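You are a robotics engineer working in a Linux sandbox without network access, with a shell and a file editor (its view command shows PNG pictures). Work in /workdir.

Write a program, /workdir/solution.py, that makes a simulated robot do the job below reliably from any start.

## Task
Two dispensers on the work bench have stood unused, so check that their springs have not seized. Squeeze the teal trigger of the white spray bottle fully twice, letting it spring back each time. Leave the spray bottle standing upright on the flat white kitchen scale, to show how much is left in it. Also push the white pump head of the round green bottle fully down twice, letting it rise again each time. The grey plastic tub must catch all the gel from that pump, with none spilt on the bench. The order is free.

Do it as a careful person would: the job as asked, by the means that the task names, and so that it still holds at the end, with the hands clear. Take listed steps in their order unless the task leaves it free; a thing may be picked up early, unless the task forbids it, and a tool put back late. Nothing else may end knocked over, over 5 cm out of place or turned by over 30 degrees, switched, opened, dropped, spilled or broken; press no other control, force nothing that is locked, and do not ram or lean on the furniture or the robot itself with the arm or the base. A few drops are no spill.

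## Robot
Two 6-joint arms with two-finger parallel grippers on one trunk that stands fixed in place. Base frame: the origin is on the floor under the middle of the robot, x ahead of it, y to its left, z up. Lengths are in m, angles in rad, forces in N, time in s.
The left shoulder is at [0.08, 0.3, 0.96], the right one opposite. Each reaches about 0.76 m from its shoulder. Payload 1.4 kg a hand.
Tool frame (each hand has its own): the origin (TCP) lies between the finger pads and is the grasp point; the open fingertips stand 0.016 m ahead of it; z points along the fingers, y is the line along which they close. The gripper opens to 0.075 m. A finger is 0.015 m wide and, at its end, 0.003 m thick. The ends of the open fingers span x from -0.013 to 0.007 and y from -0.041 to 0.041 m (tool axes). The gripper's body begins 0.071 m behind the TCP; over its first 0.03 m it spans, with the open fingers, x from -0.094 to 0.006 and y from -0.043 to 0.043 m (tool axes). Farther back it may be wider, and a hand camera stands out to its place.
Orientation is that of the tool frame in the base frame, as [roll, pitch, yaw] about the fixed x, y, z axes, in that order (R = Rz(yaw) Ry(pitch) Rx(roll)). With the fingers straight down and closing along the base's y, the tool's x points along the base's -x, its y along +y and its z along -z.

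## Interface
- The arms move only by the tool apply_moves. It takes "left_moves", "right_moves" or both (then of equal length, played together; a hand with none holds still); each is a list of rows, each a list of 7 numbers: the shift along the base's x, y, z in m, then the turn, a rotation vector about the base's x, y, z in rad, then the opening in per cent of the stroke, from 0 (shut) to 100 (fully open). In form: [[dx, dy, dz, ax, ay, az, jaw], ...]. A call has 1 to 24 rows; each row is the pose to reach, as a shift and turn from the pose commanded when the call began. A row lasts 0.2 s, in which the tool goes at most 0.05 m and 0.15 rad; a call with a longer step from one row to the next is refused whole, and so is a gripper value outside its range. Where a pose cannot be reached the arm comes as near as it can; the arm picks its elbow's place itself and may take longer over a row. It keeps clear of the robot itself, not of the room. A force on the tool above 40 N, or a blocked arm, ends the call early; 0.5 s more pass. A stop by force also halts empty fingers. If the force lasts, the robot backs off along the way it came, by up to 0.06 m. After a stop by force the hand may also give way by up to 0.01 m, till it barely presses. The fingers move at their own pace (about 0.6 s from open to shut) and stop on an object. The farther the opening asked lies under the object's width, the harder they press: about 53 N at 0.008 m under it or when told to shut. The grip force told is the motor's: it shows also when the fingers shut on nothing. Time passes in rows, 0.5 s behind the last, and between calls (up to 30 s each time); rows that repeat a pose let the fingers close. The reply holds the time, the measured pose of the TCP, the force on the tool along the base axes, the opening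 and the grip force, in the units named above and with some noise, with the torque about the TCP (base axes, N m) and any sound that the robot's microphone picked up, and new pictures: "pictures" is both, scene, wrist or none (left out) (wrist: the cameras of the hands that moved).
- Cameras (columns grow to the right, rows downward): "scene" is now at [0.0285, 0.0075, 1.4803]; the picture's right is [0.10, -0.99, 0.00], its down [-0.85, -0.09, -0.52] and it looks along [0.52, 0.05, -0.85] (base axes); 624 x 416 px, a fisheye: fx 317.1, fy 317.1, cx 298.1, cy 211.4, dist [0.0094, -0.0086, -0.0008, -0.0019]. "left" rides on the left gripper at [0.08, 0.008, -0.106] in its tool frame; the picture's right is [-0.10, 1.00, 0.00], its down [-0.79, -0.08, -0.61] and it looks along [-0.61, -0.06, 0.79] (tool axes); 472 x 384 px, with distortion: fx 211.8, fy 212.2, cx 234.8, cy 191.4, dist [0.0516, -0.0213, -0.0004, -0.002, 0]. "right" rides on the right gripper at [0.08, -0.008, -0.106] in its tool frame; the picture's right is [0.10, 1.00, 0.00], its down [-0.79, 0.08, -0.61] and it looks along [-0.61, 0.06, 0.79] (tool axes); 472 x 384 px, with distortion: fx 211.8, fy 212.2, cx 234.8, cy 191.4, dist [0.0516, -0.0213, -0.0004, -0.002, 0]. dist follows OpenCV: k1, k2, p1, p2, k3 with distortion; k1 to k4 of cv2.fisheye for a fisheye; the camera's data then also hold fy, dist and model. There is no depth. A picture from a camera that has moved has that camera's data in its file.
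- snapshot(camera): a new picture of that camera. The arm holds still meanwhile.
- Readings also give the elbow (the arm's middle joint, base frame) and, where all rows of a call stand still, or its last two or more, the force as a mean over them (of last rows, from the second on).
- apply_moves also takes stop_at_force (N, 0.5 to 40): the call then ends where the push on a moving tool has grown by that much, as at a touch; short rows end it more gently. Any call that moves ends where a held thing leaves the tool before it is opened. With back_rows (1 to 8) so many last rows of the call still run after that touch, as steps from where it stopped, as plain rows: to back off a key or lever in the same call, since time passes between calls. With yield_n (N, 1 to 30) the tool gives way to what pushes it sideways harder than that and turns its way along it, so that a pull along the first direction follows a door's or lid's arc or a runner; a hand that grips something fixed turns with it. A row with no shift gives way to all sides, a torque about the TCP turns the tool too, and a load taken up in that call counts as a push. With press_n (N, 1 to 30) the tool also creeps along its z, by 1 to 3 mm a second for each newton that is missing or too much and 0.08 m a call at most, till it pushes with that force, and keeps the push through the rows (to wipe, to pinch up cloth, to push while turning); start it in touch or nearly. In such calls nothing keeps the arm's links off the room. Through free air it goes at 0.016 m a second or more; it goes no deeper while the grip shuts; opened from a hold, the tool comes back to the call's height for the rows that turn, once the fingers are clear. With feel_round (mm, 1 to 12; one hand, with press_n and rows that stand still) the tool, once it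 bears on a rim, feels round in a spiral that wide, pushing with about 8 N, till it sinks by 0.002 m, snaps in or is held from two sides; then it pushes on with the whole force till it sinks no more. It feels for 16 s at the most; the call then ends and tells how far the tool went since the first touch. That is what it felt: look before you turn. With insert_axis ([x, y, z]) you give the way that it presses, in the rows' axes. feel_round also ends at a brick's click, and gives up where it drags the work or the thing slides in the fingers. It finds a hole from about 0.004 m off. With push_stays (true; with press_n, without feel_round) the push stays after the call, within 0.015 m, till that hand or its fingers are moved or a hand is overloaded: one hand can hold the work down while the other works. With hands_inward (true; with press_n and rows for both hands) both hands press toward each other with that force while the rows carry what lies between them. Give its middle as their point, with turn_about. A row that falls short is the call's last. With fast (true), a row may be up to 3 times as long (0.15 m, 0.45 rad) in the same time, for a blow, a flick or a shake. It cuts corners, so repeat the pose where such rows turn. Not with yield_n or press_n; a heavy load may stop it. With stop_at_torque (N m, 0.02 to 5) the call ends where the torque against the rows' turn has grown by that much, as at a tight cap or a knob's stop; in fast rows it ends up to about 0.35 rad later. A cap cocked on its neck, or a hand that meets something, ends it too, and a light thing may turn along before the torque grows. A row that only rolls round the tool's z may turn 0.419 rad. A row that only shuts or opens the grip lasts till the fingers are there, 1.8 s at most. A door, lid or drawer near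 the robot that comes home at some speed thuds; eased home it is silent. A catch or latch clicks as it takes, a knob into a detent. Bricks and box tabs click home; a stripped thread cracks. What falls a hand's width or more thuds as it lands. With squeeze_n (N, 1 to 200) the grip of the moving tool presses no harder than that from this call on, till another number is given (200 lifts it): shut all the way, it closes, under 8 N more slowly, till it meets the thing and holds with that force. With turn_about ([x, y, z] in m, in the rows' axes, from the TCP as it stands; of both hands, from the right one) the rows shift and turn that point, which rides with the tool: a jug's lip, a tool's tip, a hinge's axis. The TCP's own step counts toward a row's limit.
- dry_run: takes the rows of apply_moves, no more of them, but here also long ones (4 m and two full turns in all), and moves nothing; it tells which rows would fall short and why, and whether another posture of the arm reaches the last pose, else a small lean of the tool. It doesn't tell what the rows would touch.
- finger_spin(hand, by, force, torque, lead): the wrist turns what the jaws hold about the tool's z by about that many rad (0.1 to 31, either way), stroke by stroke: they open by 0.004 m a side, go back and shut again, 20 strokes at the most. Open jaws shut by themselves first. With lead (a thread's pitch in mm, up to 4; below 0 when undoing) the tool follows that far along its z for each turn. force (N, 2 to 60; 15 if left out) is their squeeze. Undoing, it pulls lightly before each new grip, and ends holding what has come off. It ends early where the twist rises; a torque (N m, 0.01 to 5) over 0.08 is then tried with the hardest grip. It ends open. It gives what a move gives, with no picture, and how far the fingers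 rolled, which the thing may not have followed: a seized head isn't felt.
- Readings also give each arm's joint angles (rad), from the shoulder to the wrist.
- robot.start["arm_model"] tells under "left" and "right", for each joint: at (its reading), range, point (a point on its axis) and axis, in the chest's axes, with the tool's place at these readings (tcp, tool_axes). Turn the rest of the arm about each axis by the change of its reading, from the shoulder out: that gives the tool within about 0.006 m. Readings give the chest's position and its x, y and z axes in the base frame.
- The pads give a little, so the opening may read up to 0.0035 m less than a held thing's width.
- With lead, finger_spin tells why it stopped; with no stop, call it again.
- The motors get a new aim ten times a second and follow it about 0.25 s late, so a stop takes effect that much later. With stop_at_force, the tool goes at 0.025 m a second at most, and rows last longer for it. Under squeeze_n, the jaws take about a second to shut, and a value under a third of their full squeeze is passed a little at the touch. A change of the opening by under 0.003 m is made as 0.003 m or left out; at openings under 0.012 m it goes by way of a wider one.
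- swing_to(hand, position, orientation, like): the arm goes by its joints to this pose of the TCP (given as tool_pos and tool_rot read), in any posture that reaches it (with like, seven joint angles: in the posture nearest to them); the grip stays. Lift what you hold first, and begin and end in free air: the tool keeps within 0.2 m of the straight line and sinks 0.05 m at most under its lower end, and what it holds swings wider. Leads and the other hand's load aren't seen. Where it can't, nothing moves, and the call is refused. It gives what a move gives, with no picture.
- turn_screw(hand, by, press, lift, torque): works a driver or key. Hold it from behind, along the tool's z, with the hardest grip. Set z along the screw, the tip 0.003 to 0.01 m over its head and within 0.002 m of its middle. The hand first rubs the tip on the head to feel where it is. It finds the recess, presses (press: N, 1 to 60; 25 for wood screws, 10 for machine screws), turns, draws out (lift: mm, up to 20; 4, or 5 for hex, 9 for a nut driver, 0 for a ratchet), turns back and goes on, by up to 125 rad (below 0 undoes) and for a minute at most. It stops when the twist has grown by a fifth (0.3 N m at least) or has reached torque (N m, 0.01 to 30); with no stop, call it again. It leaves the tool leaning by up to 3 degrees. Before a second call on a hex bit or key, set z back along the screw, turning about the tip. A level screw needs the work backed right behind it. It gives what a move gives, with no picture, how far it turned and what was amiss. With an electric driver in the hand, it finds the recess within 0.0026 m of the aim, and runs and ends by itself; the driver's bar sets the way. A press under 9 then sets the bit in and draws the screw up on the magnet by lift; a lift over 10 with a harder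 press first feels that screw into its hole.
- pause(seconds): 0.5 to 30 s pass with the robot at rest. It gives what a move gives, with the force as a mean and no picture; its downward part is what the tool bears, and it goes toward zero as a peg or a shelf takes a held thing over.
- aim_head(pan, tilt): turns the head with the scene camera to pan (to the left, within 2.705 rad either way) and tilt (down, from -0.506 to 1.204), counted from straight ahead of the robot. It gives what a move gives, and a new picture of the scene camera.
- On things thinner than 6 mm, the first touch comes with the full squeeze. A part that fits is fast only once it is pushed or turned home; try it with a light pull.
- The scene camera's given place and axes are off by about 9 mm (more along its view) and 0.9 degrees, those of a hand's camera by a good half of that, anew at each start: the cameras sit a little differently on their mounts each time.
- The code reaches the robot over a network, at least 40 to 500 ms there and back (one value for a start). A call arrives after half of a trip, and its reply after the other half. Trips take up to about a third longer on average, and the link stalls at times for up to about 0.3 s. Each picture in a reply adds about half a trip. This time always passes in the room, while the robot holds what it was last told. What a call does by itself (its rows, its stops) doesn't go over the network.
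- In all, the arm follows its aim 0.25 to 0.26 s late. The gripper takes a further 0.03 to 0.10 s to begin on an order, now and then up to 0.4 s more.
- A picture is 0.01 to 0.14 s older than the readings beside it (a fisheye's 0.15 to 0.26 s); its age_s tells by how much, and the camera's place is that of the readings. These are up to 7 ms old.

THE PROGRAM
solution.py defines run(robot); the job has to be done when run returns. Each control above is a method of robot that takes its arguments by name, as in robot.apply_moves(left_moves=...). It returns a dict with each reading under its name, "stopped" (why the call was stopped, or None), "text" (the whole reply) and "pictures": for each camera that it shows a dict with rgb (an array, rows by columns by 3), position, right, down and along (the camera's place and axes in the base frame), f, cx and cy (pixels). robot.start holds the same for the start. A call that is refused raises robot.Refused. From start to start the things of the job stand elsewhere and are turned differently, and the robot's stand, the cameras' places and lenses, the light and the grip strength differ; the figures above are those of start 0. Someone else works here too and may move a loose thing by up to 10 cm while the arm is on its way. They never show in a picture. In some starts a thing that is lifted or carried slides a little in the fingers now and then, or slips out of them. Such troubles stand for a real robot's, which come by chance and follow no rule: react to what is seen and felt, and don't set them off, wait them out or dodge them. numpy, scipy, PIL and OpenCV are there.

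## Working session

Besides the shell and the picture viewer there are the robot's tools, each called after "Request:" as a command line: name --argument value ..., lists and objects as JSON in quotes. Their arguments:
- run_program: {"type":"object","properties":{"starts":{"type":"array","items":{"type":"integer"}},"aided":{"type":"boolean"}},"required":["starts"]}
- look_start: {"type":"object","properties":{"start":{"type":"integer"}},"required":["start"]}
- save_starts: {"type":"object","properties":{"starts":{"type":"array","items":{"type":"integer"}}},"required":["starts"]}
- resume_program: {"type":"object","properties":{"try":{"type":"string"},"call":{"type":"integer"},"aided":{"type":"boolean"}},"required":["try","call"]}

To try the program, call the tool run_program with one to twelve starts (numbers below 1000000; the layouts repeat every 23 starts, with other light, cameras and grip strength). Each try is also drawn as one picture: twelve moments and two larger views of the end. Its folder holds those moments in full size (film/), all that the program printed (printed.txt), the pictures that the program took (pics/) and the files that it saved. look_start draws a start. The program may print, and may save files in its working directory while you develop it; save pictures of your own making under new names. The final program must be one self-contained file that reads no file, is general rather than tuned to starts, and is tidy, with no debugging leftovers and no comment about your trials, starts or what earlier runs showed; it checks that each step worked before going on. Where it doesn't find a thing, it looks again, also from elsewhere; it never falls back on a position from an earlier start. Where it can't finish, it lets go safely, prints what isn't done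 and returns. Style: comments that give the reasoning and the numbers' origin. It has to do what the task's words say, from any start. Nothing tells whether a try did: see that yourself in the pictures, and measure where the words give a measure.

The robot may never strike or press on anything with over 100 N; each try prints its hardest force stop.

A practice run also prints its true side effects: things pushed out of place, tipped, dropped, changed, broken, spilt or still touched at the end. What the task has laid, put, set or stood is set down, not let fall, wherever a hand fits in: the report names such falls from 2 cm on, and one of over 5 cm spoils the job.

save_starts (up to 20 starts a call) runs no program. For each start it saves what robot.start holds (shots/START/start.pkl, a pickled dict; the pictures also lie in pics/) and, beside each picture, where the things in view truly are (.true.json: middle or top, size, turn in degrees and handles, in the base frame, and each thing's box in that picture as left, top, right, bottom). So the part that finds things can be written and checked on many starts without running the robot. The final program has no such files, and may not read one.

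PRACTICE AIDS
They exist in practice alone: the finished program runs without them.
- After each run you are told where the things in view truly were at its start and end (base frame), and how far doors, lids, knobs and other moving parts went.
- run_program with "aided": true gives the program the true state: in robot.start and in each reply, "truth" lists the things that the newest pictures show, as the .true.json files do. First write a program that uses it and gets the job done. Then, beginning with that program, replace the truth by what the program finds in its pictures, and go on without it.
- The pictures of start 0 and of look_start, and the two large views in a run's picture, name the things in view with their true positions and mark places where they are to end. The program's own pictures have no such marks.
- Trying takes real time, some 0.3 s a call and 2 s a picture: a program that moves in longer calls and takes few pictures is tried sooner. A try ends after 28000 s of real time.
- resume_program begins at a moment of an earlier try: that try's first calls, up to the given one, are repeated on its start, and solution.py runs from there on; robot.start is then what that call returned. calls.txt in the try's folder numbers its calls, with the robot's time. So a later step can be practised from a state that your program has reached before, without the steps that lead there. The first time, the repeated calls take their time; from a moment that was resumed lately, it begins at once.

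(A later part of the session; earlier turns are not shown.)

```bash
cd /workdir && python sum.py 035 | grep -v "^ *$" | uniq | grep -v "^  pump"| cut -c1-190 | sed 's/SETBACK in weigh the spray bottle/SB/;s/fingers.*//' | head -70; for s in 84 92; do grep -B7 -m1 INJECTED runs/035_start$s/trace.txt | grep "ranged\|carried\|INJ"| cut -c1-190; done
```

```text
035_start63 calls 103 low {'spray': 0.66} | done
   in(90,-62) gap31.4 L8.1 s2.6 L8.2 s-1.6 L8.2 s-1.8 L8.4 
   !! 49 75.1 INJECTED {'n': 4, 'leg': 3, 'f': 2, 'w': 47, 'mid': False} gap 32.5 z 1.099
 s27.1 DOWN[-13 -52 0 ] 
   !! 53 81.8 SB slides in the 
 gap49.3 down28 [-12 -51 -0 ] in(103,-48) gap30.2 L9.0 s3.1 L7.0 s16.4 DOWN[-2 0 5 ] 
   !! 97 142.8 SB slides in the 
 gap49.6 down21 [-3 0 -0 ]
035_start78 calls 98 low {'spray': 0.61} | done
   in(0,-43) gap30.4 L6.4 s1.3 L8.5 s-1.4 L8.3 
   !! 45 84.6 INJECTED {'n': 3, 'leg': 2, 'f': 2, 'w': 47, 'mid': False} gap 25.3 z 1.133
 s71.7 L7.4 
   !! spray MISSING
 s-0.0 DOWN[ 38 -55 -6 ] 
   !! 53 100.8 SB slides in the 
 gap75.0 down75 [ -1 -55 -0 ] in(4,-66) gap30.3 L9.2 s2.6 L9.0 s-0.3 L8.8 
   !! spray MISSING
 s-0.0 DOWN[ 5 1 18 ] 
   !! spray MISSING
 [0 1 0 ]
035_start79 calls 88 low {'spray': 0.67} | done
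   in(90,-52) gap30.2 L8.8 s1.9 L8.6 s0.5 L8.4 s-0.1 L8.5 
   !! 43 53.5 INJECTED {'n': 4, 'leg': 3, 'f': 1, 'w': 45, 'mid': True} gap 32.4 z 1.090
 s21.1 DOWN[ -2 -42 1 ] 
   !! 47 56.6 SB slides in the 
 gap49.3 down24 [ -3 -42 -0 ] in(103,-62) gap30.2 L8.8 s2.6 L8.5 s0.4 DOWN[ 7 3 19 ] [-0 1 -0 ]
035_start80 calls 98 low {'spray': 0.64} | done
   in(90,3) gap30.4 L8.5 s2.4 L7.7 s-1.0 L7.6 s0.3 L7.7 
   !! 48 74.2 INJECTED {'n': 4, 'leg': 3, 'f': 1, 'w': 50, 'mid': False} gap 32.4 z 1.086
 s25.0 DOWN[-22 -42 -2 ] 
   !! 52 80.4 SB slides in the 
 gap49.1 down24 [-24 -43 -0 ] in(99,-60) gap30.4 L9.2 s1.9 L8.3 s-1.6 DOWN[ 5 -1 17 ] [-3 -3 -0 ]
035_start81 calls 114 low {'spray': 0.59} | done
   in(180,-43) gap29.9 L9.7 s1.8 L9.9 s-1.8 L9.6 s-1.4 L8.2 
   !! 46 74.3 INJECTED {'n': 4, 'leg': 3, 'f': 1, 'w': 45, 'mid': False} gap 24.4 z 1.106
 s48.4 L9.0 s0.3 DOWN[ -5 -54 16 ] T0.0 
   !! spray MISSING
   !! 57 95.6 SB slides in the 
 gap75.0 down50 [-15 -56 0 ] in(189,-56) gap30.1 L9.0 s2.0 L7.6 s-2.3 L7.3 s-0.0 DOWN[ 5 3 17 ] [ 2 2 -0 ]
035_start84 calls scale low {'spray': 0.59} | not done: the spray bottle was not seen on the scale
   in(180,-3) gap32.0 L8.0 s2.5 L7.0 
   !! 35 64.3 INJECTED {'n': 2, 'leg': 1, 'f': 1, 'w': 50, 'mid': True} gap 0.0 z 1.119
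 DOWN[ -94 -152 12 ] 
   !! 36 65.3 SB has slipped out of the 
   !! spray MISSING
035_start92 calls scale low {'spray': 0.59} | not done: the spray bottle was not seen on the scale
   in(90,-50) gap30.4 L9.4 s3.4 L9.0 s-1.1 L8.9 
   !! 45 76.0 INJECTED {'n': 3, 'leg': 2, 'f': 2, 'w': 45, 'mid': True} gap 0.0 z 1.124
 DOWN[ -5 -143 19 ] 
   !! 46 77.4 SB has slipped out of the 
   !! spray MISSING
035_start93 calls 83 low {'spray': 0.59} | done
   in(0,-8) gap31.8 L8.8 
   !! 33 51.4 INJECTED {'n': 1, 'leg': 0, 'f': 1, 'w': 47, 'mid': True} gap 0.0 z 1.144
 DOWN[ -80 -226 -18 ] 
   !! 34 52.3 SB has slipped out of the 
 in(9,-77) gap30.5 L9.2 s2.8 L9.1 s-0.1 L9.0 s-1.3 L7.6 s-1.2 L8.0 s-0.0 L8.1 s-0.3 DOWN[ 6 4 16 ] [ 5 5 -0 ]
035_start94 calls 83 low {'spray': 0.57} | done
   in(0,-61) gap30.6 L9.3 s5.3 L8.7 s-0.4 L8.7 s1.5 L8.4 
   !! 39 51.3 INJECTED {'n': 4, 'leg': 3, 'f': 1, 'w': 47, 'mid': False} gap 24.1 z 1.123
 s47.6 DOWN[ 33 -15 1 ] T0.0 
   !! 46 59.5 SB slides in the 
 gap74.9 down50 [ 28 -18 0 ] in(4,-54) gap30.6 L8.3 s3.5 L8.1 s-2.6 DOWN[12 7 17 ] [0 2 0 ]
035_start95 calls 94 low {'spray': 0.67} | done
   in(0,-16) gap31.3 L8.8 
   !! 41 67.0 INJECTED {'n': 1, 'leg': 0, 'f': 2, 'w': 45, 'mid': True} gap 25.6 z 1.121
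 s79.3 DOWN[ -93 -150 -24 ] 
   !! 45 73.9 SB slides in the 
 gap74.9 down77 [-114 -157 0 ] in(4,-69) gap30.1 L9.0 s2.1 L7.6 s-0.7 L8.5 s-2.0 L8.3 s-1.2 L8.1 s-0.5 DOWN[ 7 3 18 ] [ 5 2 -0 ]
 31  53.9    ranged h 30 true [0.453 0.162 1.107] yaw 114 tilt 1 | off [ -5  -8  -5 -36  -9  26] trav 0.00/-0.00 on pan [ -94. -152.   12.] 0.0
 34  61.5    carried [[0.027 0.042 0.003]] {} load 7.0 lag [ 0.002 -0.027 -0.03  -0.109 -0.001  0.002] q [ 0.14  0.04  2.13 -0.6  -1.2  -0.03] z 1.093 gap 32.0
 35  64.3    INJECTED {'n': 2, 'leg': 1, 'f': 1, 'w': 50, 'mid': True} gap 0.0 z 1.119
 43  70.4    ranged h 37 true [0.537 0.115 1.114] yaw -163 tilt 1 | off [  1   4  -7 -18   2   3] trav 0.00/-0.00 on pan [  -5. -143.   19.] 0.0
 44  73.0    carried [[ 0.004  0.05  -0.003]] {} load 8.9 lag [ 0.003 -0.063 -0.025 -0.114 -0.005 -0.006] q [ 0.04  0.35  1.77 -0.5  -1.2   0.07] z 1.082 gap 30.4
 45  76.0    INJECTED {'n': 3, 'leg': 2, 'f': 2, 'w': 45, 'mid': True} gap 0.0 z 1.124
```

```bash
cd /workdir && cat build.sh && wc -l src/*.py && cat src/0_head.py && cat src/4_job.py
```

```text
cd /workdir; cat src/[0-9]_*.py > solution.py; [ -n "$1" ] && cat dev/dbg.py >> solution.py; [ "$1" = i ] && { echo "LEGS=$2" >> solution.py; cat dev/inject.py >> solution.py; }; python -m py_compile solution.py
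   52 src/0_head.py
  116 src/1_models.py
  201 src/2_vision.py
  188 src/3_arm.py
  479 src/4_job.py
 1036 total
"""Pump the gel bottle twice, stand the spray bottle on the scale and squeeze its trigger twice.

Every thing is a small solid model whose outline is fitted to the pictures. The scene camera finds
the things to about a centimetre. The arms' readings are off by as much again, so each contact is
made from the hand's own camera, which sees the thing and the fingers in the same picture.
Lengths are in m and angles in rad, except in the models, which are drawn in mm.
"""
from itertools import islice

import cv2
import numpy as np
from scipy.ndimage import gaussian_filter1d
from scipy.spatial import ConvexHull
from scipy.spatial.transform import Rotation

UP = np.array([0.0, 0.0, 1.0])
LEVEL = np.array([[0.0, 0, 1], [0, 1, 0], [-1, 0, 0]])  # tool axes: fingers ahead, camera underneath


class Setback(Exception):
    """A step did not go as it should; the hand withdraws and the things are looked for anew."""


def turn(vector):
    return Rotation.from_rotvec(vector).as_matrix()


def turn_y(angle):
    return turn([0, angle, 0])


def turn_z(angle):
    return turn([0, 0, angle])


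def rotation_vector(matrix):
    return Rotation.from_matrix(matrix).as_rotvec()


def pointing(heading, dip=0.0, roll=0.0):
    """Tool axes for fingers that point along a heading, dipped below level and rolled."""
    return turn_z(heading) @ turn_y(dip) @ LEVEL @ turn_z(roll)


def wrap(angle):
    return (angle + np.pi) % (2 * np.pi) - np.pi


def ramp(value, low, high):
    return np.clip((value - low) / (high - low), 0, 1)


# ---------------------------------------------------------------- the job

BENCH, TUB_FLOOR = 0.86, 0.004
YAW = np.eye(7)[3]  # a pose's change for a turn of 1 rad
# For each thing: height of its foot, its telling colour and that patch's size, least match of a true fit.
WANTED = {SPRAY: (BENCH, "teal", 0.04, 0.65), PUMP: (BENCH + TUB_FLOOR, "green", 0.08, 0.6),
          SCALE: (BENCH, "white", 0.17, 0.75), TUB: (BENCH, "grey", 0.3, 0.5)}
PAN = np.array([0.018, 0, 0.018])  # middle of the scale's weighing area, clear of display and key
TARE_KEY = np.array([rings((19, radius), at=(-86, -55)) for radius in (5, 15)]) / 1000  # on it and round it
OUTLET = np.array([0.113, 0, 0.163])  # of the pump's spout
PUMP_TOP = 0.185
NECK = np.array([0, 0, 0.190])  # the fingers fit between the shoulder at 183 mm and the collar at 210 mm
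# Half way between the collar's back and the trigger's front. The fingers' upper edge slants; pointing
# up a little, it passes under the head's tail and still lays the flat of the pad on the trigger's knee.
TRIGGER_GRIP, TRIGGER_DIP = np.array([0.014, 0, 0.203]), -0.1
FLEX = 0.0004  # m per N by which the links bend beyond what the readings show


def lean_of(pose):
    return turn([pose[4], pose[5], 0])


def spot(model, pose, point):
    axes, foot = model.frame(pose)
    return foot + point @ axes.T


def within(model, pose, place):
    """A place in a thing's own frame."""
    axes, foot = model.frame(pose)
    return (place - foot) @ axes


def backed(pose, distance):
    place, axes = pose
    return place - distance * axes[:, 2], axes


def right_way_round(view, scale, before):
    """The scale's pose with its dark key at the right end; where that is hidden, turned as before.

    None if neither tells: without the key, a pale folded cloth looks just the same.
    """
    def keyed(way):  # the key is about half as bright as the top
        key, top = np.median(sample(view.rgb.mean(2), view.project(spot(SCALE, way, TARE_KEY))), axis=1)
        return key < 0.8 * top and top > 120

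    ways = scale, scale + np.pi * YAW
    if keyed(ways[0]) != keyed(ways[1]):
        return max(ways, key=keyed)
    return None if before is None else max(ways, key=lambda way: np.cos(way[3] - before[3]))


def slid_or(fit, view, before):
    """The best of a given fit of the spray bottle and of those where it has slid and swung in the fingers."""
    loose = [0.02, 0.02, 0.02, 0.15, 0.08, 0.08, 0]
    fit = best([fit, track(view, SPRAY, before - np.r_[0.03 * UP, np.zeros(4)], loose, 24)])
    steps = np.diag([0, 0, 0, 0.25, 0.12, 0.12, 0])[3:6]  # in yaw and lean, twice what a fit pulls in
    for _ in range(2):
        fit = best([fit] + [track(view, SPRAY, fit[0] + step, loose, 14) for step in (*steps, *-steps)])
    return fit


def on_scale(bottle, scale):
    """Upright, with its whole foot (93 mm long) on the weighing area (140 mm wide)."""
    foot = within(SCALE, scale, spot(SPRAY, bottle, np.zeros(3))) - PAN
    return np.abs(foot[:2]).max() < 0.023 and np.hypot(*(bottle - scale)[4:6]) < 0.08


def ground_under(bottle, scale):
    """How high above the bench the bottle would stand if let down; None over the scale's edge."""
    foot = np.array([(0, 0, 0)] + rings((0, 50, 28))) / 1000
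    inside = (np.array([0.109, 0.0845]) - np.abs(within(SCALE, scale, spot(SPRAY, bottle, foot))[:, :2])).min(1)
    return SCALE.height if inside[0] > 0.025 else 0.0 if inside.max() < 0 else None


def over_tub(pump, tub):
    """How far inside the tub's walls the gel will fall."""
    return (np.array([0.146, 0.167]) - np.abs(within(TUB, tub, spot(PUMP, pump, OUTLET))[:2])).min()


class Job:
    def __init__(self, robot):
        self.robot = robot
        self.left, self.right = Arm(robot, "left"), Arm(robot, "right")
        self.pumps = self.squeezes = 0
        self.weighed = False
        self.opening = 100  # with which the left hand went round the spray bottle, and comes away again
        self.neck_level = None  # height of the left hand at the neck of the bottle that it has set down
        self.tried = []  # headings from which the spray bottle's neck was approached in vain
        self.seen = {}  # latest pose of each thing by the scene camera
        self.eye = None  # where that camera was

    # ------------------------------------------------------------ looking

    def prepare(self, arm):
        """Lifts a hand straight up (it may hang inside the tub) and calibrates its camera."""
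        arm.reach(np.r_[arm.place[:2], max(arm.place[2], 1.0)], pointing(0, 1.4))
        arm.calibrate()
        self.park(arm)
        if arm.mount_match < 0.8:  # a dark background hides the black fingers; here it is another one
            arm.calibrate()

    def travel(self, arm, place, axes):
        """A long move with all joints turning evenly, but drawn back where that would sweep the spray bottle."""
        def near(place, axes):  # the nozzle stands out by 57 mm, the open fingers by 44 mm
            hand = np.linspace(place, place - 0.15 * axes[:, 2], 6)
            return SPRAY in self.seen and np.linalg.norm((hand - self.seen[SPRAY][:3])[:, :2], axis=1).min() < 0.14

        way = []
        for joints in np.linspace(arm.joints, arm.inverse(place, axes), 10)[1:-1]:
            drawn = [backed(arm.forward(joints), distance) for distance in np.arange(0, 0.2, 0.005)]
            way.append(next((pose for pose in drawn if not near(*pose)), drawn[-1]))
        arm.reach(place, axes, way=way)

    def park(self, arm, aside=0.33):
        """Near the robot and high, where the hand hides nothing on the bench."""
        self.travel(arm, np.array([0.36, aside * arm.outward, 1.13]), pointing(0, 0.5))
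        if np.abs(arm.aim - arm.joints).max() > 0.04:  # more than friction: a stop has shifted the command
            arm.forget()
        arm.parked = True

    def look(self, *models):
        """Takes a scene picture and returns those of the things that it shows."""
        view = View(self.robot.snapshot(camera="scene")["pictures"]["scene"])
        view.screens = self.left.solids() + self.right.solids()
        found, self.eye = {}, view.eye
        for model in models:  # tall things first, as they hide the flat ones
            base, colour, size, least = WANTED[model]
            before, pose, match = self.seen.get(model), None, 0.0

            def likely(pose):
                if before is not None:  # someone may have moved it by 10 cm
                    return np.linalg.norm((pose - before)[:2]) < 0.14
                return model is not SCALE or right_way_round(view, pose, None) is not None

            if before is not None:
                pose, match = track(view, model, before, [0.015, 0.015, 0.012, 0.1, 0.04, 0.04, 0], 14)
            if match < least + 0.15:
                other = search(view, model, base, colour, size, likely)
                if model is SPRAY and before is not None:
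                    other = slid_or(other, view, before)
                if other[1] > match + 0.08:  # only a clearly better fit shows that the thing has moved
                    pose, match = other
            if match > least:
                if model is SCALE:
                    pose = right_way_round(view, pose, before)
                found[model] = self.seen[model] = pose
                view.screens += model.solids(pose)
        return found

    def survey(self, *models):
        """Finds the things, if need be with the hands moved aside, the head turned, and anywhere on the bench."""
        found = {}
        for pan, tilt, aside in ((0, 0.8, None), (0, 0.8, 0.48), (0.4, 0.8, None), (-0.4, 0.8, None), (0, 1.05, None)):
            for arm in (self.left, self.right) if aside else ():
                self.park(arm, aside)
            self.robot.aim_head(pan=pan, tilt=tilt)
            found.update(self.look(*models))
            if len(found) == len(models):
                return [found[model] for model in models]
            for model in set(models) - set(found) if aside else ():
                self.seen.pop(model, None)
        raise Setback("cannot find the " + " and the ".join(model.name for model in models if model not in found))

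    def ranged(self, model, other, height):
        """A thing's pose, moved along the line of sight till its foot is this high above another's.

        Its size in the picture tells its distance only within 2 cm, too little to compare two things.
        """
        pose = self.seen[model]
        ray = pose[:3] - self.eye
        rise = height - within(other, self.seen[other], spot(model, pose, np.zeros(3)))[2]
        return pose + np.r_[ray * rise / ray[2], np.zeros(4)]

    def line_up(self, arm, model, pose, target, tolerance, moving=False):
        """Moves to target(pose) and looks, till the hand is where it should be by what it sees."""
        for _ in range(3):
            arm.reach(*arm.eased(*target(pose)), pace=0.02)
            before, pose = pose, arm.sight(model, pose, moving=moving)
            if np.linalg.norm(pose[:3] - before[:3]) > 0.02:
                raise Setback(f"the {model.name} has moved")
            if np.linalg.norm(target(pose)[0] - arm.place) < tolerance:
                break
        if np.linalg.norm(target(pose)[0] - arm.place) > tolerance + 0.003:
            raise Setback(f"the {arm.side} hand does not come in line with the {model.name}")
        return pose

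    # ------------------------------------------------------------ the pump

    def pump(self):
        """Presses the head with the side of the shut fingers, from the right.

        Fingers that point down would fold the weak wrist; lying level and turned well across the
        forearm they load it least, and their camera sees the stem.
        """
        arm = self.right
        pose, _ = self.survey(PUMP, TUB)
        top = spot(PUMP, pose, PUMP_TOP * UP)
        headings = [h for h in np.radians(np.arange(-20, 90)) if arm.room(top, pointing(h, 0.07, np.pi / 2)) > 0.28]
        if not headings:
            raise Setback("the pump is out of reach")

        def touch(pose, above=0.0):
            # The lower finger's side lies 5 mm under the TCP, and its middle 3 mm beside it.
            axes = lean_of(pose) @ pointing(headings[-1], 0.07, np.pi / 2)
            return spot(PUMP, pose, (PUMP_TOP + 0.005 + above) * UP) + 0.003 * axes[:, 0], axes

        arm.jaw = 0
        self.travel(arm, *arm.eased(*backed(touch(pose, 0.065), 0.04)))
        pose = arm.sight(PUMP, pose, first=True)
        pose = self.line_up(arm, PUMP, pose, lambda p: touch(p, 0.025), 0.003, moving=True)
        while self.pumps < 2:
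            if len(self.look(PUMP, TUB)) < 2 or over_tub(self.ranged(PUMP, TUB, TUB_FLOOR), self.seen[TUB]) < 0.012:
                raise Setback("the spout is not seen to be over the tub")
            self.press(pose, touch(pose))
            arm.play([arm.inverse(*touch(pose, 0.03)) + arm.bias], pace=0.02)
            arm.jaw = 0
            pose = self.line_up(arm, PUMP, pose, lambda p: touch(p, 0.025), 0.003, moving=True)
            if pose[6] > 0.2:
                self.robot.pause(seconds=3)
                if arm.sight(PUMP, pose, moving=True)[6] > 0.2:
                    raise Setback("the pump head does not rise again")

    def press(self, pose, touch):
        """One stroke, in stages, watching the stem."""
        arm = self.right

        def push(force):
            goal = arm.inverse(touch[0] - (0.013 * min(force / 20, 1) + 0.0003 * force) * UP, touch[1])
            arm.play([goal + arm.bias - force * arm.give(goal)] * 3, pace=0.02)
            return arm.sight(PUMP, pose - np.r_[FLEX * force * UP, np.zeros(4)], moving=True)[6]

        force = 12
        depths = [push(force)]
        if depths[0] < 0.12:
            raise Setback("the finger has missed the pump head")
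        try:
            # The arm counts as blocked when the tool lags 0.145 m behind its command, so stay under that.
            # Opening the jaws then drives the lower finger on, 4.5 mm a step, while friction holds the joints.
            for stage in range(7):
                lag = np.linalg.norm(arm.forward(arm.aim)[0] - arm.place)
                if stage < 2:
                    force = min(force + ((0.114, 0.132)[stage] - lag) / (arm.give(arm.joints) ** 2 @ STIFFNESS), 29)
                elif lag < 0.1395:
                    arm.jaw += 12
                else:
                    break
                depths.append(push(force))
                if min(depths[-2:]) > 0.92 and depths[-1] < depths[-2] + 0.015:
                    break  # within the picture's 1 mm of the stop, and going no deeper
        finally:
            self.pumps += max(depths) > 0.8  # the dose is out: a further stroke would be one too many
        if max(depths) <= 0.8:
            raise Setback("the pump head did not go all the way down")

    # ------------------------------------------------------------ the spray bottle

    def spray_step(self):
        """Does what is next for the spray bottle, or confirms that it stands on the scale, squeezed."""
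        bottle, scale = self.survey(SPRAY, SCALE)
        raised = self.ranged(SPRAY, SCALE, SCALE.height)
        if ground_under(raised, scale):
            bottle = self.seen[SPRAY] = raised
        self.weighed = on_scale(bottle, scale)
        if self.weighed and self.squeezes >= 2:
            return
        ease, angle = self.trigger_side(bottle)
        ready, self.weighed = self.weighed and ease > 0.05, False
        if ready:
            self.squeeze(bottle, angle)
        else:
            self.weigh(bottle, ground_under(bottle, scale) or 0.0)

    def ease_of(self, place, heading, dip=0.0):
        """Joint room of the left arm over the last 4 cm to a grip, less if its camera nears the tub."""
        pose = place, pointing(heading, dip)
        ease = min(self.left.room(*pose), self.left.room(*backed(pose, 0.04)), 0.3)
        for distance in (0.1, 0.18) if TUB in self.seen else ():  # the camera hangs as low as the rim
            beside = (np.abs(within(TUB, self.seen[TUB], backed(pose, distance)[0])[:2]) - [0.153, 0.174]).max()
            ease = min(ease, 8 * (beside - 0.02))
        return ease

    def trigger_side(self, bottle):
        """The ease of squeezing from the better side, and that side's angle from the nozzle."""
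        grip = spot(SPRAY, bottle, TRIGGER_GRIP)
        return max((self.ease_of(grip, bottle[3] + side, TRIGGER_DIP), side) for side in (-np.pi / 2, np.pi / 2))

    def close_in(self, pose, point, angle, dip, opening, tolerance):
        """Brings the open left hand round a point of the spray bottle, at an angle from the nozzle."""
        arm = self.left

        def target(pose, back=0.0, dip=dip):
            return backed((spot(SPRAY, pose, point), lean_of(pose) @ pointing(pose[3] + angle, dip)), back)

        arm.jaw = self.opening = opening
        self.travel(arm, *arm.eased(*target(pose, 0.125, 0.25)))  # dipped, as the camera looks upward
        pose = arm.sight(SPRAY, pose, first=True)
        pose = self.line_up(arm, SPRAY, pose, lambda p: target(p, 0.075, 0.08 + dip / 2), 0.006)
        pose = self.line_up(arm, SPRAY, pose, lambda p: target(p, 0.04), tolerance)
        return self.line_up(arm, SPRAY, pose, target, tolerance), target

    def grasp(self, bottle):
        """Shuts the left hand on the neck, from behind, in front or a side."""
        arm, neck = self.left, spot(SPRAY, bottle, NECK)

        def merit(angle):
            heading, skew = bottle[3] + angle, abs(wrap(4 * angle)) / 4
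            repeats = sum(abs(wrap(heading - old)) < 0.4 for old in self.tried)
            return (self.ease_of(neck, heading) - 0.5 * skew - 0.1 * repeats
                    - 0.1 * abs(wrap(heading - arm.crosswise(neck))))

        angle = max((k * np.pi / 2 + skew for k in range(4) for skew in np.linspace(-0.3, 0.3, 9)), key=merit)
        if self.ease_of(neck, bottle[3] + angle) < -0.15:
            raise Setback("the spray bottle is out of reach")
        self.tried.append(bottle[3] + angle)
        # From the side, one finger has to pass between neck and trigger: 50 mm leave 11 mm each way.
        self.close_in(bottle, NECK, angle, 0.0, 66 if abs(np.sin(angle)) > 0.7 else 100, 0.003)
        arm.set_jaw(0)
        if not 0.022 < arm.gap < 0.037:  # the neck is 27 mm thick, the collar 31 mm
            raise Setback("the fingers have not shut on the bottle's neck")
        self.tried.pop()

    def carry(self, shift=np.zeros(3), tilt=np.zeros(3), turned=None):
        """Moves the held bottle in a straight line and notes where it should be."""
        arm = self.left
        place, axes = arm.place, arm.axes
        if turned is None:  # so that the hand ends crosswise
            turned = wrap(arm.crosswise(place + shift) - np.arctan2(axes[1, 2], axes[0, 2]))
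        shares = np.linspace(0, 1, int(max(np.linalg.norm(shift) / 0.015, abs(turned) / 0.07)) + 2)[1:]
        way = [(place + share * shift, turn_z(share * turned) @ turn(share * tilt) @ axes) for share in shares]
        arm.follow(way, pace=0.02)
        if arm.load and np.linalg.norm(arm.place - way[-1][0]) > 0.003:
            arm.reach(*way[-1], pace=0.012)
        self.seen[SPRAY] = self.seen[SPRAY] + np.r_[arm.place - place, turned, tilt[:2], 0]

    def sinking(self, gap):
        """Looks at the held bottle and tells how far it has slid down since the fingers had this gap."""
        expected = self.seen[SPRAY][:3]
        if SPRAY not in self.look(SPRAY, SCALE):  # in one picture, so that the camera's own error drops out
            return 0.025 * (abs(self.left.gap - gap) > 0.0012)  # the fingers have left the neck for the collar
        ray, expected = self.seen[SPRAY][:3] - self.eye, expected - self.eye
        sunk = expected[2] - ray[2] * (ray[:2] @ expected[:2]) / (ray[:2] @ ray[:2])
        return sunk if sunk > 0.007 else 0.0  # up to 5 mm come from the errors of the readings

    def weigh(self, bottle, ground):
        """Takes the bottle by its neck and stands it on the scale, in short legs and low all the way."""
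        arm = self.left
        hover = np.array([0.006, 0.003, 0.016])  # relieved of the weight, the hand draws back by some mm
        self.grasp(bottle)
        free_bias, height, slid = arm.bias.copy(), ground, 0.0
        weight = 7.0  # a first guess; the arm's sag tells the rest
        self.carry()  # turned while it still stands, as the straight wrist cannot lift it
        self.look(SPRAY, SCALE)
        level = arm.place[2] - height  # of the hand, with the bottle's foot on the bench
        try:
            for _ in range(20):
                bottle, scale = self.ranged(SPRAY, SCALE, height), self.seen[SCALE]
                self.seen[SPRAY], ground = bottle, ground_under(bottle, scale)
                if slid > 0.012 and ground is not None:  # across the scale's edge it could not stand
                    raise Setback("the spray bottle slides in the fingers")
                shift = spot(SCALE, scale, PAN + NECK + hover) - spot(SPRAY, bottle, NECK)
                tilt, way = np.r_[(scale - bottle)[4:6], 0], np.linalg.norm(shift[:2])
                if way < 0.008 and np.linalg.norm(tilt) < 0.04:
                    break
                shift[:2] *= 0 if shift[2] > 0.008 else min(0.05 / way, 1)
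                arm.load, gap = weight, arm.gap
                self.carry(shift, tilt)
                if arm.gap < 0.012:
                    raise Setback("the spray bottle has slipped out of the fingers")
                weight = max(arm.load, 0.9 * weight)  # the load falls off if the foot comes to rest
                slid += self.sinking(gap)
                height = arm.place[2] - FLEX * arm.load - level - slid
        finally:
            self.set_down(max(height - (ground or 0.0), 0.0), free_bias)
            if arm.gap > 0.012:
                self.neck_level = level + (ground or 0.0)
                self.straighten()
        if self.squeezes < 2:
            self.present_trigger()

    def set_down(self, drop, free_bias):
        """Lowers the hand and then stops bearing the weight: the soft joints do the rest."""
        arm = self.left
        if arm.gap > 0.012:  # not if it has slipped out
            goal = arm.inverse(arm.place - (drop + FLEX * arm.load) * UP, arm.axes)
            arm.play([goal + arm.bias + 0.7 * arm.load * arm.give(goal), goal + free_bias, goal + free_bias], pace=0.01)
            self.seen[SPRAY] = self.seen[SPRAY] - np.r_[drop * UP, np.zeros(4)]
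        arm.bias = free_bias
        arm.relax()

    def straighten(self):
        """Rights the bottle about its foot if it has swung in the fingers; let go, it might topple."""
        for _ in range(3):
            if SPRAY not in self.look(SPRAY, SCALE):
                break
            tilt = np.r_[(self.seen[SCALE] - self.seen[SPRAY])[4:6], 0]
            if np.linalg.norm(tilt) < 0.06:
                break
            self.carry(np.cross(tilt, SPRAY.height * UP), tilt, turned=0.0)
            self.left.relax()

    def present_trigger(self):
        """Turns the standing bottle by the least angle that lets the hand squeeze it, give or take 0.1 rad."""
        arm = self.left

        def merit(angle):
            ease = min(self.trigger_side(self.seen[SPRAY] + (angle + slack) * YAW)[0] for slack in (-0.1, 0.1))
            return min(ease, arm.room(arm.place, turn_z(angle) @ arm.axes), 0.12) - 0.02 * abs(angle)

        self.carry(turned=max(np.linspace(-1.6, 1.6, 65), key=merit))
        arm.relax()

    def squeeze(self, bottle, angle):
        """Squeezes the trigger against the collar, from the side."""
        arm = self.left
        point = TRIGGER_GRIP - 0.002 * turn_z(angle)[:, 0]  # any deeper, and the finger would brush the tail
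        pose, target = self.close_in(bottle, point, angle, TRIGGER_DIP, 100, 0.0022)
        while self.squeezes < 2:
            if np.linalg.norm(rotation_vector(target(pose)[1] @ arm.axes.T)) > 0.15:
                raise Setback("the fingers are askew to the trigger")
            # Collar and trigger span 61 mm at rest and 51 mm at the stop, so their middle moves back by 5 mm.
            # The openings are 48, 44 and 40 mm: harder only as needed, lest the trigger be spun off the pad.
            follow = -0.005 * SPRAY.frame(pose)[0][:, 0]
            try:
                full = "click" in arm.set_jaw(64, follow) or any("click" in arm.set_jaw(jaw) for jaw in (59, 53))
                full = full or arm.gap < 0.055 and arm.sight(SPRAY, pose, moving=True)[6] > 0.85
                self.squeezes += full
            finally:
                arm.set_jaw(100, -follow)
            pose = arm.sight(SPRAY, pose, moving=True)
            if not full:
                raise Setback("the trigger did not go all the way")
            if pose[6] > 0.4:
                raise Setback("the trigger does not spring back")
            if self.squeezes < 2:
                pose = self.line_up(arm, SPRAY, np.r_[pose[:6], 0], target, 0.0022)

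    # ------------------------------------------------------------ leaving

    def withdraw(self, arm):
        """Lets go, takes the hand out the way it came, and parks it."""
        if arm is self.right:
            arm.relax()
            arm.follow([arm.eased(*backed((arm.place + 0.05 * UP, arm.axes), 0.03))])
        else:
            # After a slide the fingers lie right under the bottle's head and would hook it: back to the neck first.
            level, self.neck_level = self.neck_level or arm.place[2], None
            if arm.jaw < self.opening:
                arm.jaw = min(arm.gap / 0.00075, self.opening)
                arm.set_jaw(self.opening, (level - arm.place[2]) * UP)
            if abs(level - arm.place[2]) > 0.006:
                arm.reach(np.r_[arm.place[:2], level], arm.axes, pace=0.01)
            arm.follow([arm.eased(*backed((arm.place, arm.axes), d)) for d in (0.03, 0.06, 0.09)], pace=0.02)
        self.park(arm)

    def attempt(self, step, arm):
        """Runs a step and leaves the hand clear, however the step went."""
        for action in (step, *2 * [lambda: arm.parked or self.withdraw(arm)]):
            try:
                action()
            except (Setback, self.robot.Refused) as setback:
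                print("setback:", setback)


def run(robot):
    job = Job(robot)
    for arm in (job.left, job.right):
        job.attempt(lambda: job.prepare(arm), arm)
    for _ in range(5):
        if job.pumps < 2:
            job.attempt(job.pump, job.right)
    for _ in range(12):
        if not (job.weighed and job.squeezes >= 2):
            job.attempt(job.spray_step, job.left)
    undone = [text for text, done in ((f"the pump was pushed {job.pumps} of 2 times", job.pumps >= 2),
                                      (f"the trigger was squeezed {job.squeezes} of 2 times", job.squeezes >= 2),
                                      ("the spray bottle was not seen on the scale", job.weighed)) if not done]
    print("not done: " + "; ".join(undone) if undone else "done")
```

```bash
cd /workdir && cat src/1_models.py src/2_vision.py
```

```text
# ---------------------------------------------------------------- shapes of the things

class Part:
    """A convex solid of one colour, given by points in mm."""

    def __init__(self, colour, points, moves=False):
        hull = ConvexHull(np.array(points, float) / 1000)
        self.colour, self.moves = colour, moves
        self.corners = hull.points[hull.vertices]
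        self.planes = np.unique(hull.equations.round(7), axis=0)

    def entry(self, eye, rays):
        """How far along each ray it enters the solid; infinite where it misses."""
        slope = rays @ self.planes[:, :3].T
        slope[np.abs(slope) < 1e-9] = 1e-9
        cut = -(self.planes[:, :3] @ eye + self.planes[:, 3]) / slope
        enter = np.where(slope < 0, cut, 0).max(1)
        leave = np.where(slope > 0, cut, np.inf).min(1)
        return np.where(enter < leave, enter, np.inf)


def rings(*sections, power=2.0, at=(0, 0), count=20):
    """Level ovals (height, half length[, half width]); a power over 2 makes them boxier."""
    angle = np.arange(count) * 2 * np.pi / count
    x, y = (np.sign(v) * np.abs(v) ** (2 / power) for v in (np.cos(angle), np.sin(angle)))
    return [(at[0] + s[1] * u, at[1] + s[-1] * v, s[0]) for s in sections for u, v in zip(x, y)]


def slab(half_width, *profile):
    """A side profile of (x, z) corners, drawn out to both sides."""
    return [(x, side * half_width, z) for x, z in profile for side in (-1, 1)]


def plates(radius, *sections):
    """Level rectangles (height, half length, half width) with rounded corners."""
    return [(i * (a - radius + radius * np.cos(t)), j * (b - radius + radius * np.sin(t)), height)
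            for height, a, b in sections for i in (-1, 1) for j in (-1, 1) for t in np.linspace(0, np.pi / 2, 5)]


class Model:
    """Parts that make a thing. Its pose is [x, y, z of the anchor, yaw, lean about x, about y, travel].

    The anchor lies on the upright axis, `height` above the foot. `joint` gives the moving parts' turn
    and shift for a travel, from 0 at rest to 1 at the stop.
    """

    def __init__(self, name, parts, height=0.0, joint=None):
        self.name, self.parts, self.height, self.joint = name, parts, height, joint

    def frame(self, pose):
        """Axes of the thing and the place of its foot."""
        axes = turn([pose[4], pose[5], 0]) @ turn_z(pose[3])
        return axes, pose[:3] - self.height * axes[:, 2]

    def frames(self, pose):
        axes, foot = self.frame(pose)
        twist, shift = self.joint(pose[6]) if self.joint else (np.eye(3), np.zeros(3))
        return (axes, foot), (axes @ twist, foot + axes @ shift)

    def solids(self, pose):
        frames = self.frames(pose)
        return [(part, *frames[part.moves]) for part in self.parts]

    def locate(self, pose, points, moving):
        fixed, moved = (points @ axes.T + origin for axes, origin in self.frames(pose))
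        return np.where(moving[:, None], moved, fixed)


def trigger_swing(travel):
    """The trigger swings 20 degrees about a pin in the head."""
    twist, pin = turn_y(np.radians(20) * travel), np.array([0.032, 0, 0.248])
    return twist, pin - twist @ pin


def pump_stroke(travel):
    """The pump head sinks by 13 mm."""
    return np.eye(3), -0.013 * travel * UP


def fingers(gap):
    """The two wedge-shaped fingers in the tool frame, as (x, y beyond the opening, z)."""
    tip = [(6.3, 0.5, 15.5), (6.3, 3.4, 15.5), (-4, 0.5, 15.5), (-10.3, 0.5, 10)]
    kink = [(7, 0.5, -12), (7, 7.5, -12), (-26.8, 0.5, -12)]
    root = [(7, 0.5, -52), (7, 24.2, -52), (-58, 0.5, -52)]
    return Model("fingers", [Part("black", [(x, side * (500 * gap + y), z) for x, y, z in points])
                             for side in (-1, 1) for points in (tip + kink, kink + root)])


# The sizes were measured from the things' outlines. x runs toward the nozzle or spout, and on the
# scale away from its display.
PALM = Part("palm", slab(75, (7, -60), (7, -110), (-90, -110), (-90, -60)))
SPRAY = Model("spray bottle", [
    Part("white", rings((0, 46.6, 24.5), (8, 53, 28), (86, 54.2, 28.8), (106.4, 53.1, 28.8), power=2.3)),
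    Part("white", rings((106.4, 53.1, 28.8), (125, 43.3, 24.5), (145, 33.3, 19.8), power=2.3)),  # shoulder
    Part("white", rings((145, 33.3, 19.8), power=2.3) + rings((165, 22.5, 20.2), (183, 13.4, 14.5))),
    Part("white", rings((183, 13.6), (209.5, 13.6))),  # neck
    Part("teal", rings((209.5, 15.5), (228, 15.5))),  # collar
    Part("teal", rings((228, 10), (240, 10))),
    Part("white", slab(11.5, (-39.5, 231.8), (-33.7, 226.8), (-14.5, 240), (-14.5, 269), (-19, 269), (-30.7, 262))),
    Part("white", slab(11.5, (-14.5, 240), (9.2, 240), (43.5, 250.8), (43.5, 270.3), (-14.5, 269))),
    Part("teal", slab(7.3, (43.5, 253.5), (56.8, 253.5), (56.8, 267.1), (43.5, 267.1))),  # nozzle
    Part("teal", slab(6.4, (33.5, 243), (39.9, 243), (45.7, 221), (40.6, 221)), moves=True),  # trigger
    Part("teal", slab(6.4, (40.6, 221), (45.7, 221), (43, 203), (38.8, 203)), moves=True),
], height=0.215, joint=trigger_swing)
PUMP = Model("pump bottle", [
    Part("green", rings((0, 44), (4, 47), (104.8, 47), (111, 43.8), (129.4, 15.9), count=28)),
    Part("green", rings((129.4, 15.9), (141, 15.9))),  # collar
    Part("white", rings((141, 5.2), (168.7, 5.2), count=12), moves=True),  # stem
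    Part("white", rings((168.7, 16.7), (181.3, 16.7), (185, 11.6)), moves=True),  # head
    Part("white", slab(2.5, (16.7, 173.2), (16.7, 178.2), (115.5, 173.4), (115.5, 178.4)), moves=True),  # spout
    Part("white", rings((163, 2), (176, 2), at=(113, 0), count=8), moves=True),
], height=0.140, joint=pump_stroke)
SCALE = Model("scale", [Part("white", plates(16, (14, 109, 84.5), (18, 109, 84.5)))], height=0.018)
TUB = Model("tub", [Part("grey", plates(28, (0, 149, 169), (100, 153, 174)))], height=0.100)


# ---------------------------------------------------------------- finding the things in pictures

class View:
    """A picture with its camera, and a map from 0 to 1 for each colour of the models."""

    def __init__(self, picture):
        self.rgb = picture["rgb"].astype(np.float32)
        self.eye = np.array(picture["position"], float)
        self.axes = Rotation.from_matrix(np.array([picture[k] for k in ("right", "down", "along")]).T).as_matrix()
        self.lens = np.array([[picture["f"], 0, picture["cx"]], [0, picture["fy"], picture["cy"]], [0, 0, 1]])
        self.dist = np.array(picture["dist"], float)
        self.fisheye = picture["model"] == "fisheye"
        if self.fisheye:  # the scene always holds something white, which sets the exposure right
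            self.rgb *= 235 / np.percentile(self.rgb.max(2), 98)
        self.screens = []  # solids that may hide the thing looked for
        # Ratios of the channels hold under changing light; soft limits allow for colour casts.
        r, g, b = cv2.split(cv2.GaussianBlur(self.rgb, (0, 0), 0.7))
        top, low = np.maximum(np.maximum(r, g), b), np.minimum(np.minimum(r, g), b)
        plain = 1 - ramp((top - low) / (top + 10), 0.14, 0.28)
        self.maps = {
            "teal": ramp((np.minimum(g, b) - r - 0.5 * np.abs(g - b)) / (top + 15), 0.08, 0.30),
            "green": ramp((g - np.maximum(r, b)) / (g + 15), 0.05, 0.18),
            "white": plain * (ramp(top, 90, 190) if self.fisheye else ramp(top, 30, 150)),  # hands shade it
            "grey": plain * ramp(top, 40, 70),
            "black": 1 - ramp(top, 50, 130)}

    def project(self, points):
        x, y, z = np.moveaxis((points - self.eye) @ self.axes, -1, 0)
        k = self.dist
        if self.fisheye:
            off = np.hypot(x, y) + 1e-12
            angle = np.arctan2(off, z)
            gain = angle * np.polyval([k[3], k[2], k[1], k[0], 1], angle ** 2) / off
            u, v = x * gain, y * gain
        else:
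            x, y = x / np.maximum(z, 1e-3), y / np.maximum(z, 1e-3)
            square = np.minimum(x * x + y * y, 3)  # beyond the picture the polynomial folds back
            gain = np.polyval([k[4], k[1], k[0], 1], square)
            u = x * gain + 2 * k[2] * x * y + k[3] * (square + 2 * x * x)
            v = y * gain + 2 * k[3] * x * y + k[2] * (square + 2 * y * y)
        return np.stack([u, v], -1) * self.lens.diagonal()[:2] + self.lens[:2, 2]

    def rays(self, pixels):
        undistort = cv2.fisheye.undistortPoints if self.fisheye else cv2.undistortPoints
        flat = undistort(np.array(pixels, float).reshape(-1, 1, 2), self.lens, self.dist).reshape(-1, 2)
        return np.c_[flat, np.ones(len(flat))] @ self.axes.T

    def first_hit(self, solids, pixels):
        """For each pixel the index of the nearest solid, or -1."""
        rays = self.rays(pixels)
        depth = np.array([part.entry((self.eye - origin) @ axes, rays @ axes) for part, axes, origin in solids])
        return np.where(np.isfinite(depth.min(0)), depth.argmin(0), -1)


def sample(image, pixels):
    pixels = pixels.astype(np.float32)
    return cv2.remap(image, pixels[..., 0], pixels[..., 1], cv2.INTER_LINEAR, borderMode=cv2.BORDER_REPLICATE)


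class Outline:
    """Points about 3 px apart where a model in a pose would show a change of colour."""

    def __init__(self, view, model, pose):
        solids = model.solids(pose)
        rims = [(index, *self.rim(view, *solid)) for index, solid in enumerate(solids)
                if ((solid[0].corners @ solid[1].T + solid[2] - view.eye) @ view.axes[:, 2]).min() > 0.01]
        self.count = 0
        if not rims:
            return
        owner = np.concatenate([np.full(len(rim[1]), rim[0]) for rim in rims])
        points, pixels, normals = (np.concatenate([rim[k] for rim in rims]) for k in (1, 2, 3))
        everything = solids + view.screens
        colours = np.array([part.colour for part, _, _ in everything] + ["background"])
        probes = np.vstack([pixels + distance * normals for distance in (-0.7, 0.7, 2.5)])
        inner, outer, beyond = view.first_hit(everything, probes).reshape(3, -1)
        keep = (inner == owner) & (colours[outer] != colours[owner]) & (colours[beyond] != colours[owner])
        keep &= (beyond < len(solids)) & ((pixels > 4) & (pixels < np.array(view.rgb.shape[1::-1]) - 5)).all(1)
        self.points, self.pixels, self.normals = points[keep], pixels[keep], normals[keep]
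        self.colour = colours[owner[keep]]
        self.moving = np.array([part.moves for part in model.parts])[owner[keep]]
        self.weight = np.where(self.colour == "teal", 3.0, 1.0)  # teal stands out against any background
        self.count = len(self.points)

    @staticmethod
    def rim(view, part, axes, origin):
        """Points on one part's silhouette, their pixels and their outward normals."""
        seen = (part.corners @ axes.T + origin - view.eye) @ view.axes
        order = cv2.convexHull((seen[:, :2] / seen[:, 2:]).astype(np.float32), returnPoints=False).ravel()
        ring = part.corners[np.r_[order, order[0]]]
        length = np.r_[0, np.cumsum(np.linalg.norm(np.diff(view.project(ring @ axes.T + origin), axis=0), axis=1))]
        at = np.linspace(0, length[-1], int(np.clip(length[-1] / 3, 4, 120)), endpoint=False) + 1
        here, ahead = (np.stack([np.interp(s % length[-1], length, c) for c in ring.T], 1) for s in (at, at + 0.1))
        pixels = view.project(here @ axes.T + origin)
        along = view.project(ahead @ axes.T + origin) - pixels
        return here, pixels, along[:, ::-1] * [1, -1] / (np.linalg.norm(along, axis=1, keepdims=True) + 1e-12)

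    def colour_at(self, view, offsets):
        places = self.pixels[:, None] + offsets
        values = np.zeros(places.shape[:2], np.float32)
        for colour in set(self.colour):
            rows = self.colour == colour
            values[rows] = sample(view.maps[colour], places[rows])
        return values

    def contrast(self, view, shifts):
        """For each shift, how much more of each part's colour lies inside the outline than outside."""
        step = (2 if view.fisheye else 3) * self.normals[:, None]
        return self.weight @ (self.colour_at(view, shifts - step) - self.colour_at(view, shifts + step)) / self.weight.sum()

    def edges(self, view, reach):
        """Distance along each normal to the likeliest edge within reach (px), and the trust in it."""
        steps = np.arange(-reach - 2, reach + 2.1, 0.5)
        across = steps[None, :, None] * self.normals[:, None]
        along = (self.normals[:, ::-1] * [1, -1])[:, None]
        profile = sum(sample(view.rgb, self.pixels[:, None] + across + side * along) for side in (-1, 0, 1)) / 3
        slope = 2 * np.linalg.norm(gaussian_filter1d(profile, 1.3, axis=1, order=1), axis=2)
        own = self.colour_at(view, across)
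        # An edge counts most where the part's colour ends; white on white still counts a little.
        gate = 0.15 * own[:, :-8] + np.clip(own[:, :-8] - own[:, 8:], 0, 1)
        before, slope, after, steps = slope[:, 3:-5], slope[:, 4:-4], slope[:, 5:-3], steps[4:-4]
        merit = np.sqrt(slope * gate) * ((slope >= before) & (slope > after))
        peak = np.arange(self.count), (merit * np.exp(-0.5 * (steps / reach) ** 2)).argmax(1)
        bend = np.maximum(2 * slope[peak] - before[peak] - after[peak], 1e-6)
        offset = steps[peak[1]] + 0.25 * np.clip((after[peak] - before[peak]) / bend, -1, 1)
        return offset, ramp(merit[peak], 0.4, 3.0)


def refine(view, model, pose, prior, spread):
    """Robust least squares of the outline to the edges, held near the prior by its spread (0: fixed).

    Returns the pose and the match: the share of the outline that lies on a clear edge.
    """
    pose, spread = np.array(pose, float), np.array(spread, float)
    free = np.flatnonzero(spread)
    for reach in (5, 4, 3, 2, 2) if view.fisheye else (12, 10, 8, 6, 4, 3, 2, 2):
        line = Outline(view, model, pose)
        if line.count < 30:
            return pose, 0.0
        offset, trust = line.edges(view, reach)
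        nudged = (model.locate(pose + 1e-3 * spread * (np.arange(7) == k), line.points, line.moving) for k in free)
        rate = np.stack([((view.project(points) - line.pixels) * line.normals).sum(1) / 1e-3 for points in nudged], 1)
        pull, step = (prior - pose)[free] / spread[free], np.zeros(len(free))
        for width in (1.0, 0.6, 0.35, 0.25):
            # Neighbouring points err together, so each counts for a third.
            weight = 0.3 * line.weight * trust / (1 + ((offset - rate @ step) / (width * reach)) ** 2) ** 2
            step = np.linalg.solve(rate.T @ (weight[:, None] * rate) + np.eye(len(free)), rate.T @ (weight * offset) + pull)
        pose[free] += step * spread[free]
    on_edge = np.minimum(2 * trust, 1) * (np.abs(offset - rate @ step) < 1)
    # Under the hand, shade and glints hide much of the teal, so there it counts like the rest.
    return pose, np.average(on_edge, weights=line.weight if view.fisheye else None)


def slide(view, model, pose, radius):
    """Moves a pose across the picture, by up to radius px, to its best contrast. Returns both."""
    line = Outline(view, model, pose)
    if line.count < 30:
        return pose, -1.0
    steps = np.arange(-radius, radius + 1, 2)
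    shifts = np.stack(np.meshgrid(steps, steps), -1).reshape(1, -1, 2)
    contrast = line.contrast(view, shifts)
    ray = view.rays(view.project(pose[:3]) + shifts[0, contrast.argmax()])[0]
    return np.r_[view.eye + ray * np.linalg.norm(pose[:3] - view.eye) / np.linalg.norm(ray), pose[3:]], contrast.max()


def best(fits):
    """The (pose, match) with the highest match."""
    return max(fits, key=lambda fit: fit[1], default=(None, -1.0))


def track(view, model, prior, spread, radius):
    """Fits a model at or near a prior pose. A moving part is tried at both ends and half way."""
    travels = (0, 0.5, 1) if spread[6] else (prior[6],)
    guesses = [prior] + [slide(view, model, np.r_[prior[:6], travel], radius)[0] for travel in travels]
    return best(refine(view, model, guess, prior, spread) for guess in guesses)


def search(view, model, base, colour, size, likely):
    """Looks over the whole bench for a model that stands at the height `base`, in a pose that is `likely`.

    The spots that hold most of its telling colour over about `size` are tried in every turn.
    """
    height, cell = base + model.height, 0.005
    x, y = np.meshgrid(np.arange(0.28, 0.90, cell), np.arange(-0.65, 0.65, cell))
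    seen = view.project(np.stack([x, y, np.full_like(x, height)], -1))
    inside = ((seen > 0) & (seen < view.rgb.shape[1::-1])).all(-1)
    plan = cv2.GaussianBlur(sample(view.maps[colour], seen) * inside, (0, 0), size / 3 / cell)
    guesses = []
    for _ in range(4):
        spot = np.unravel_index(plan.argmax(), plan.shape)
        plan[np.hypot(x - x[spot], y - y[spot]) < max(size / 2, 0.04)] = 0
        for yaw in np.radians(np.arange(0, 360, 15)):
            pose, _ = slide(view, model, np.array([x[spot], y[spot], height, yaw, 0, 0, 0]), 24)
            pose[:3] = view.eye + (pose[:3] - view.eye) * (height - view.eye[2]) / (pose[2] - view.eye[2])
            guesses.append(slide(view, model, pose, 4))
    guesses.sort(key=lambda guess: -guess[1])
    # The camera's own error (9 mm, 0.9 degrees) shows as a wrong height and lean.
    spread = [0.03, 0.03, 0.012, 0.3, 0.02, 0.02, 0]
    fits = (refine(view, model, pose, np.r_[pose[:2], height, pose[3:]], spread) for pose, _ in guesses[:30])
    return best(islice((fit for fit in fits if likely(fit[0])), 6))
```

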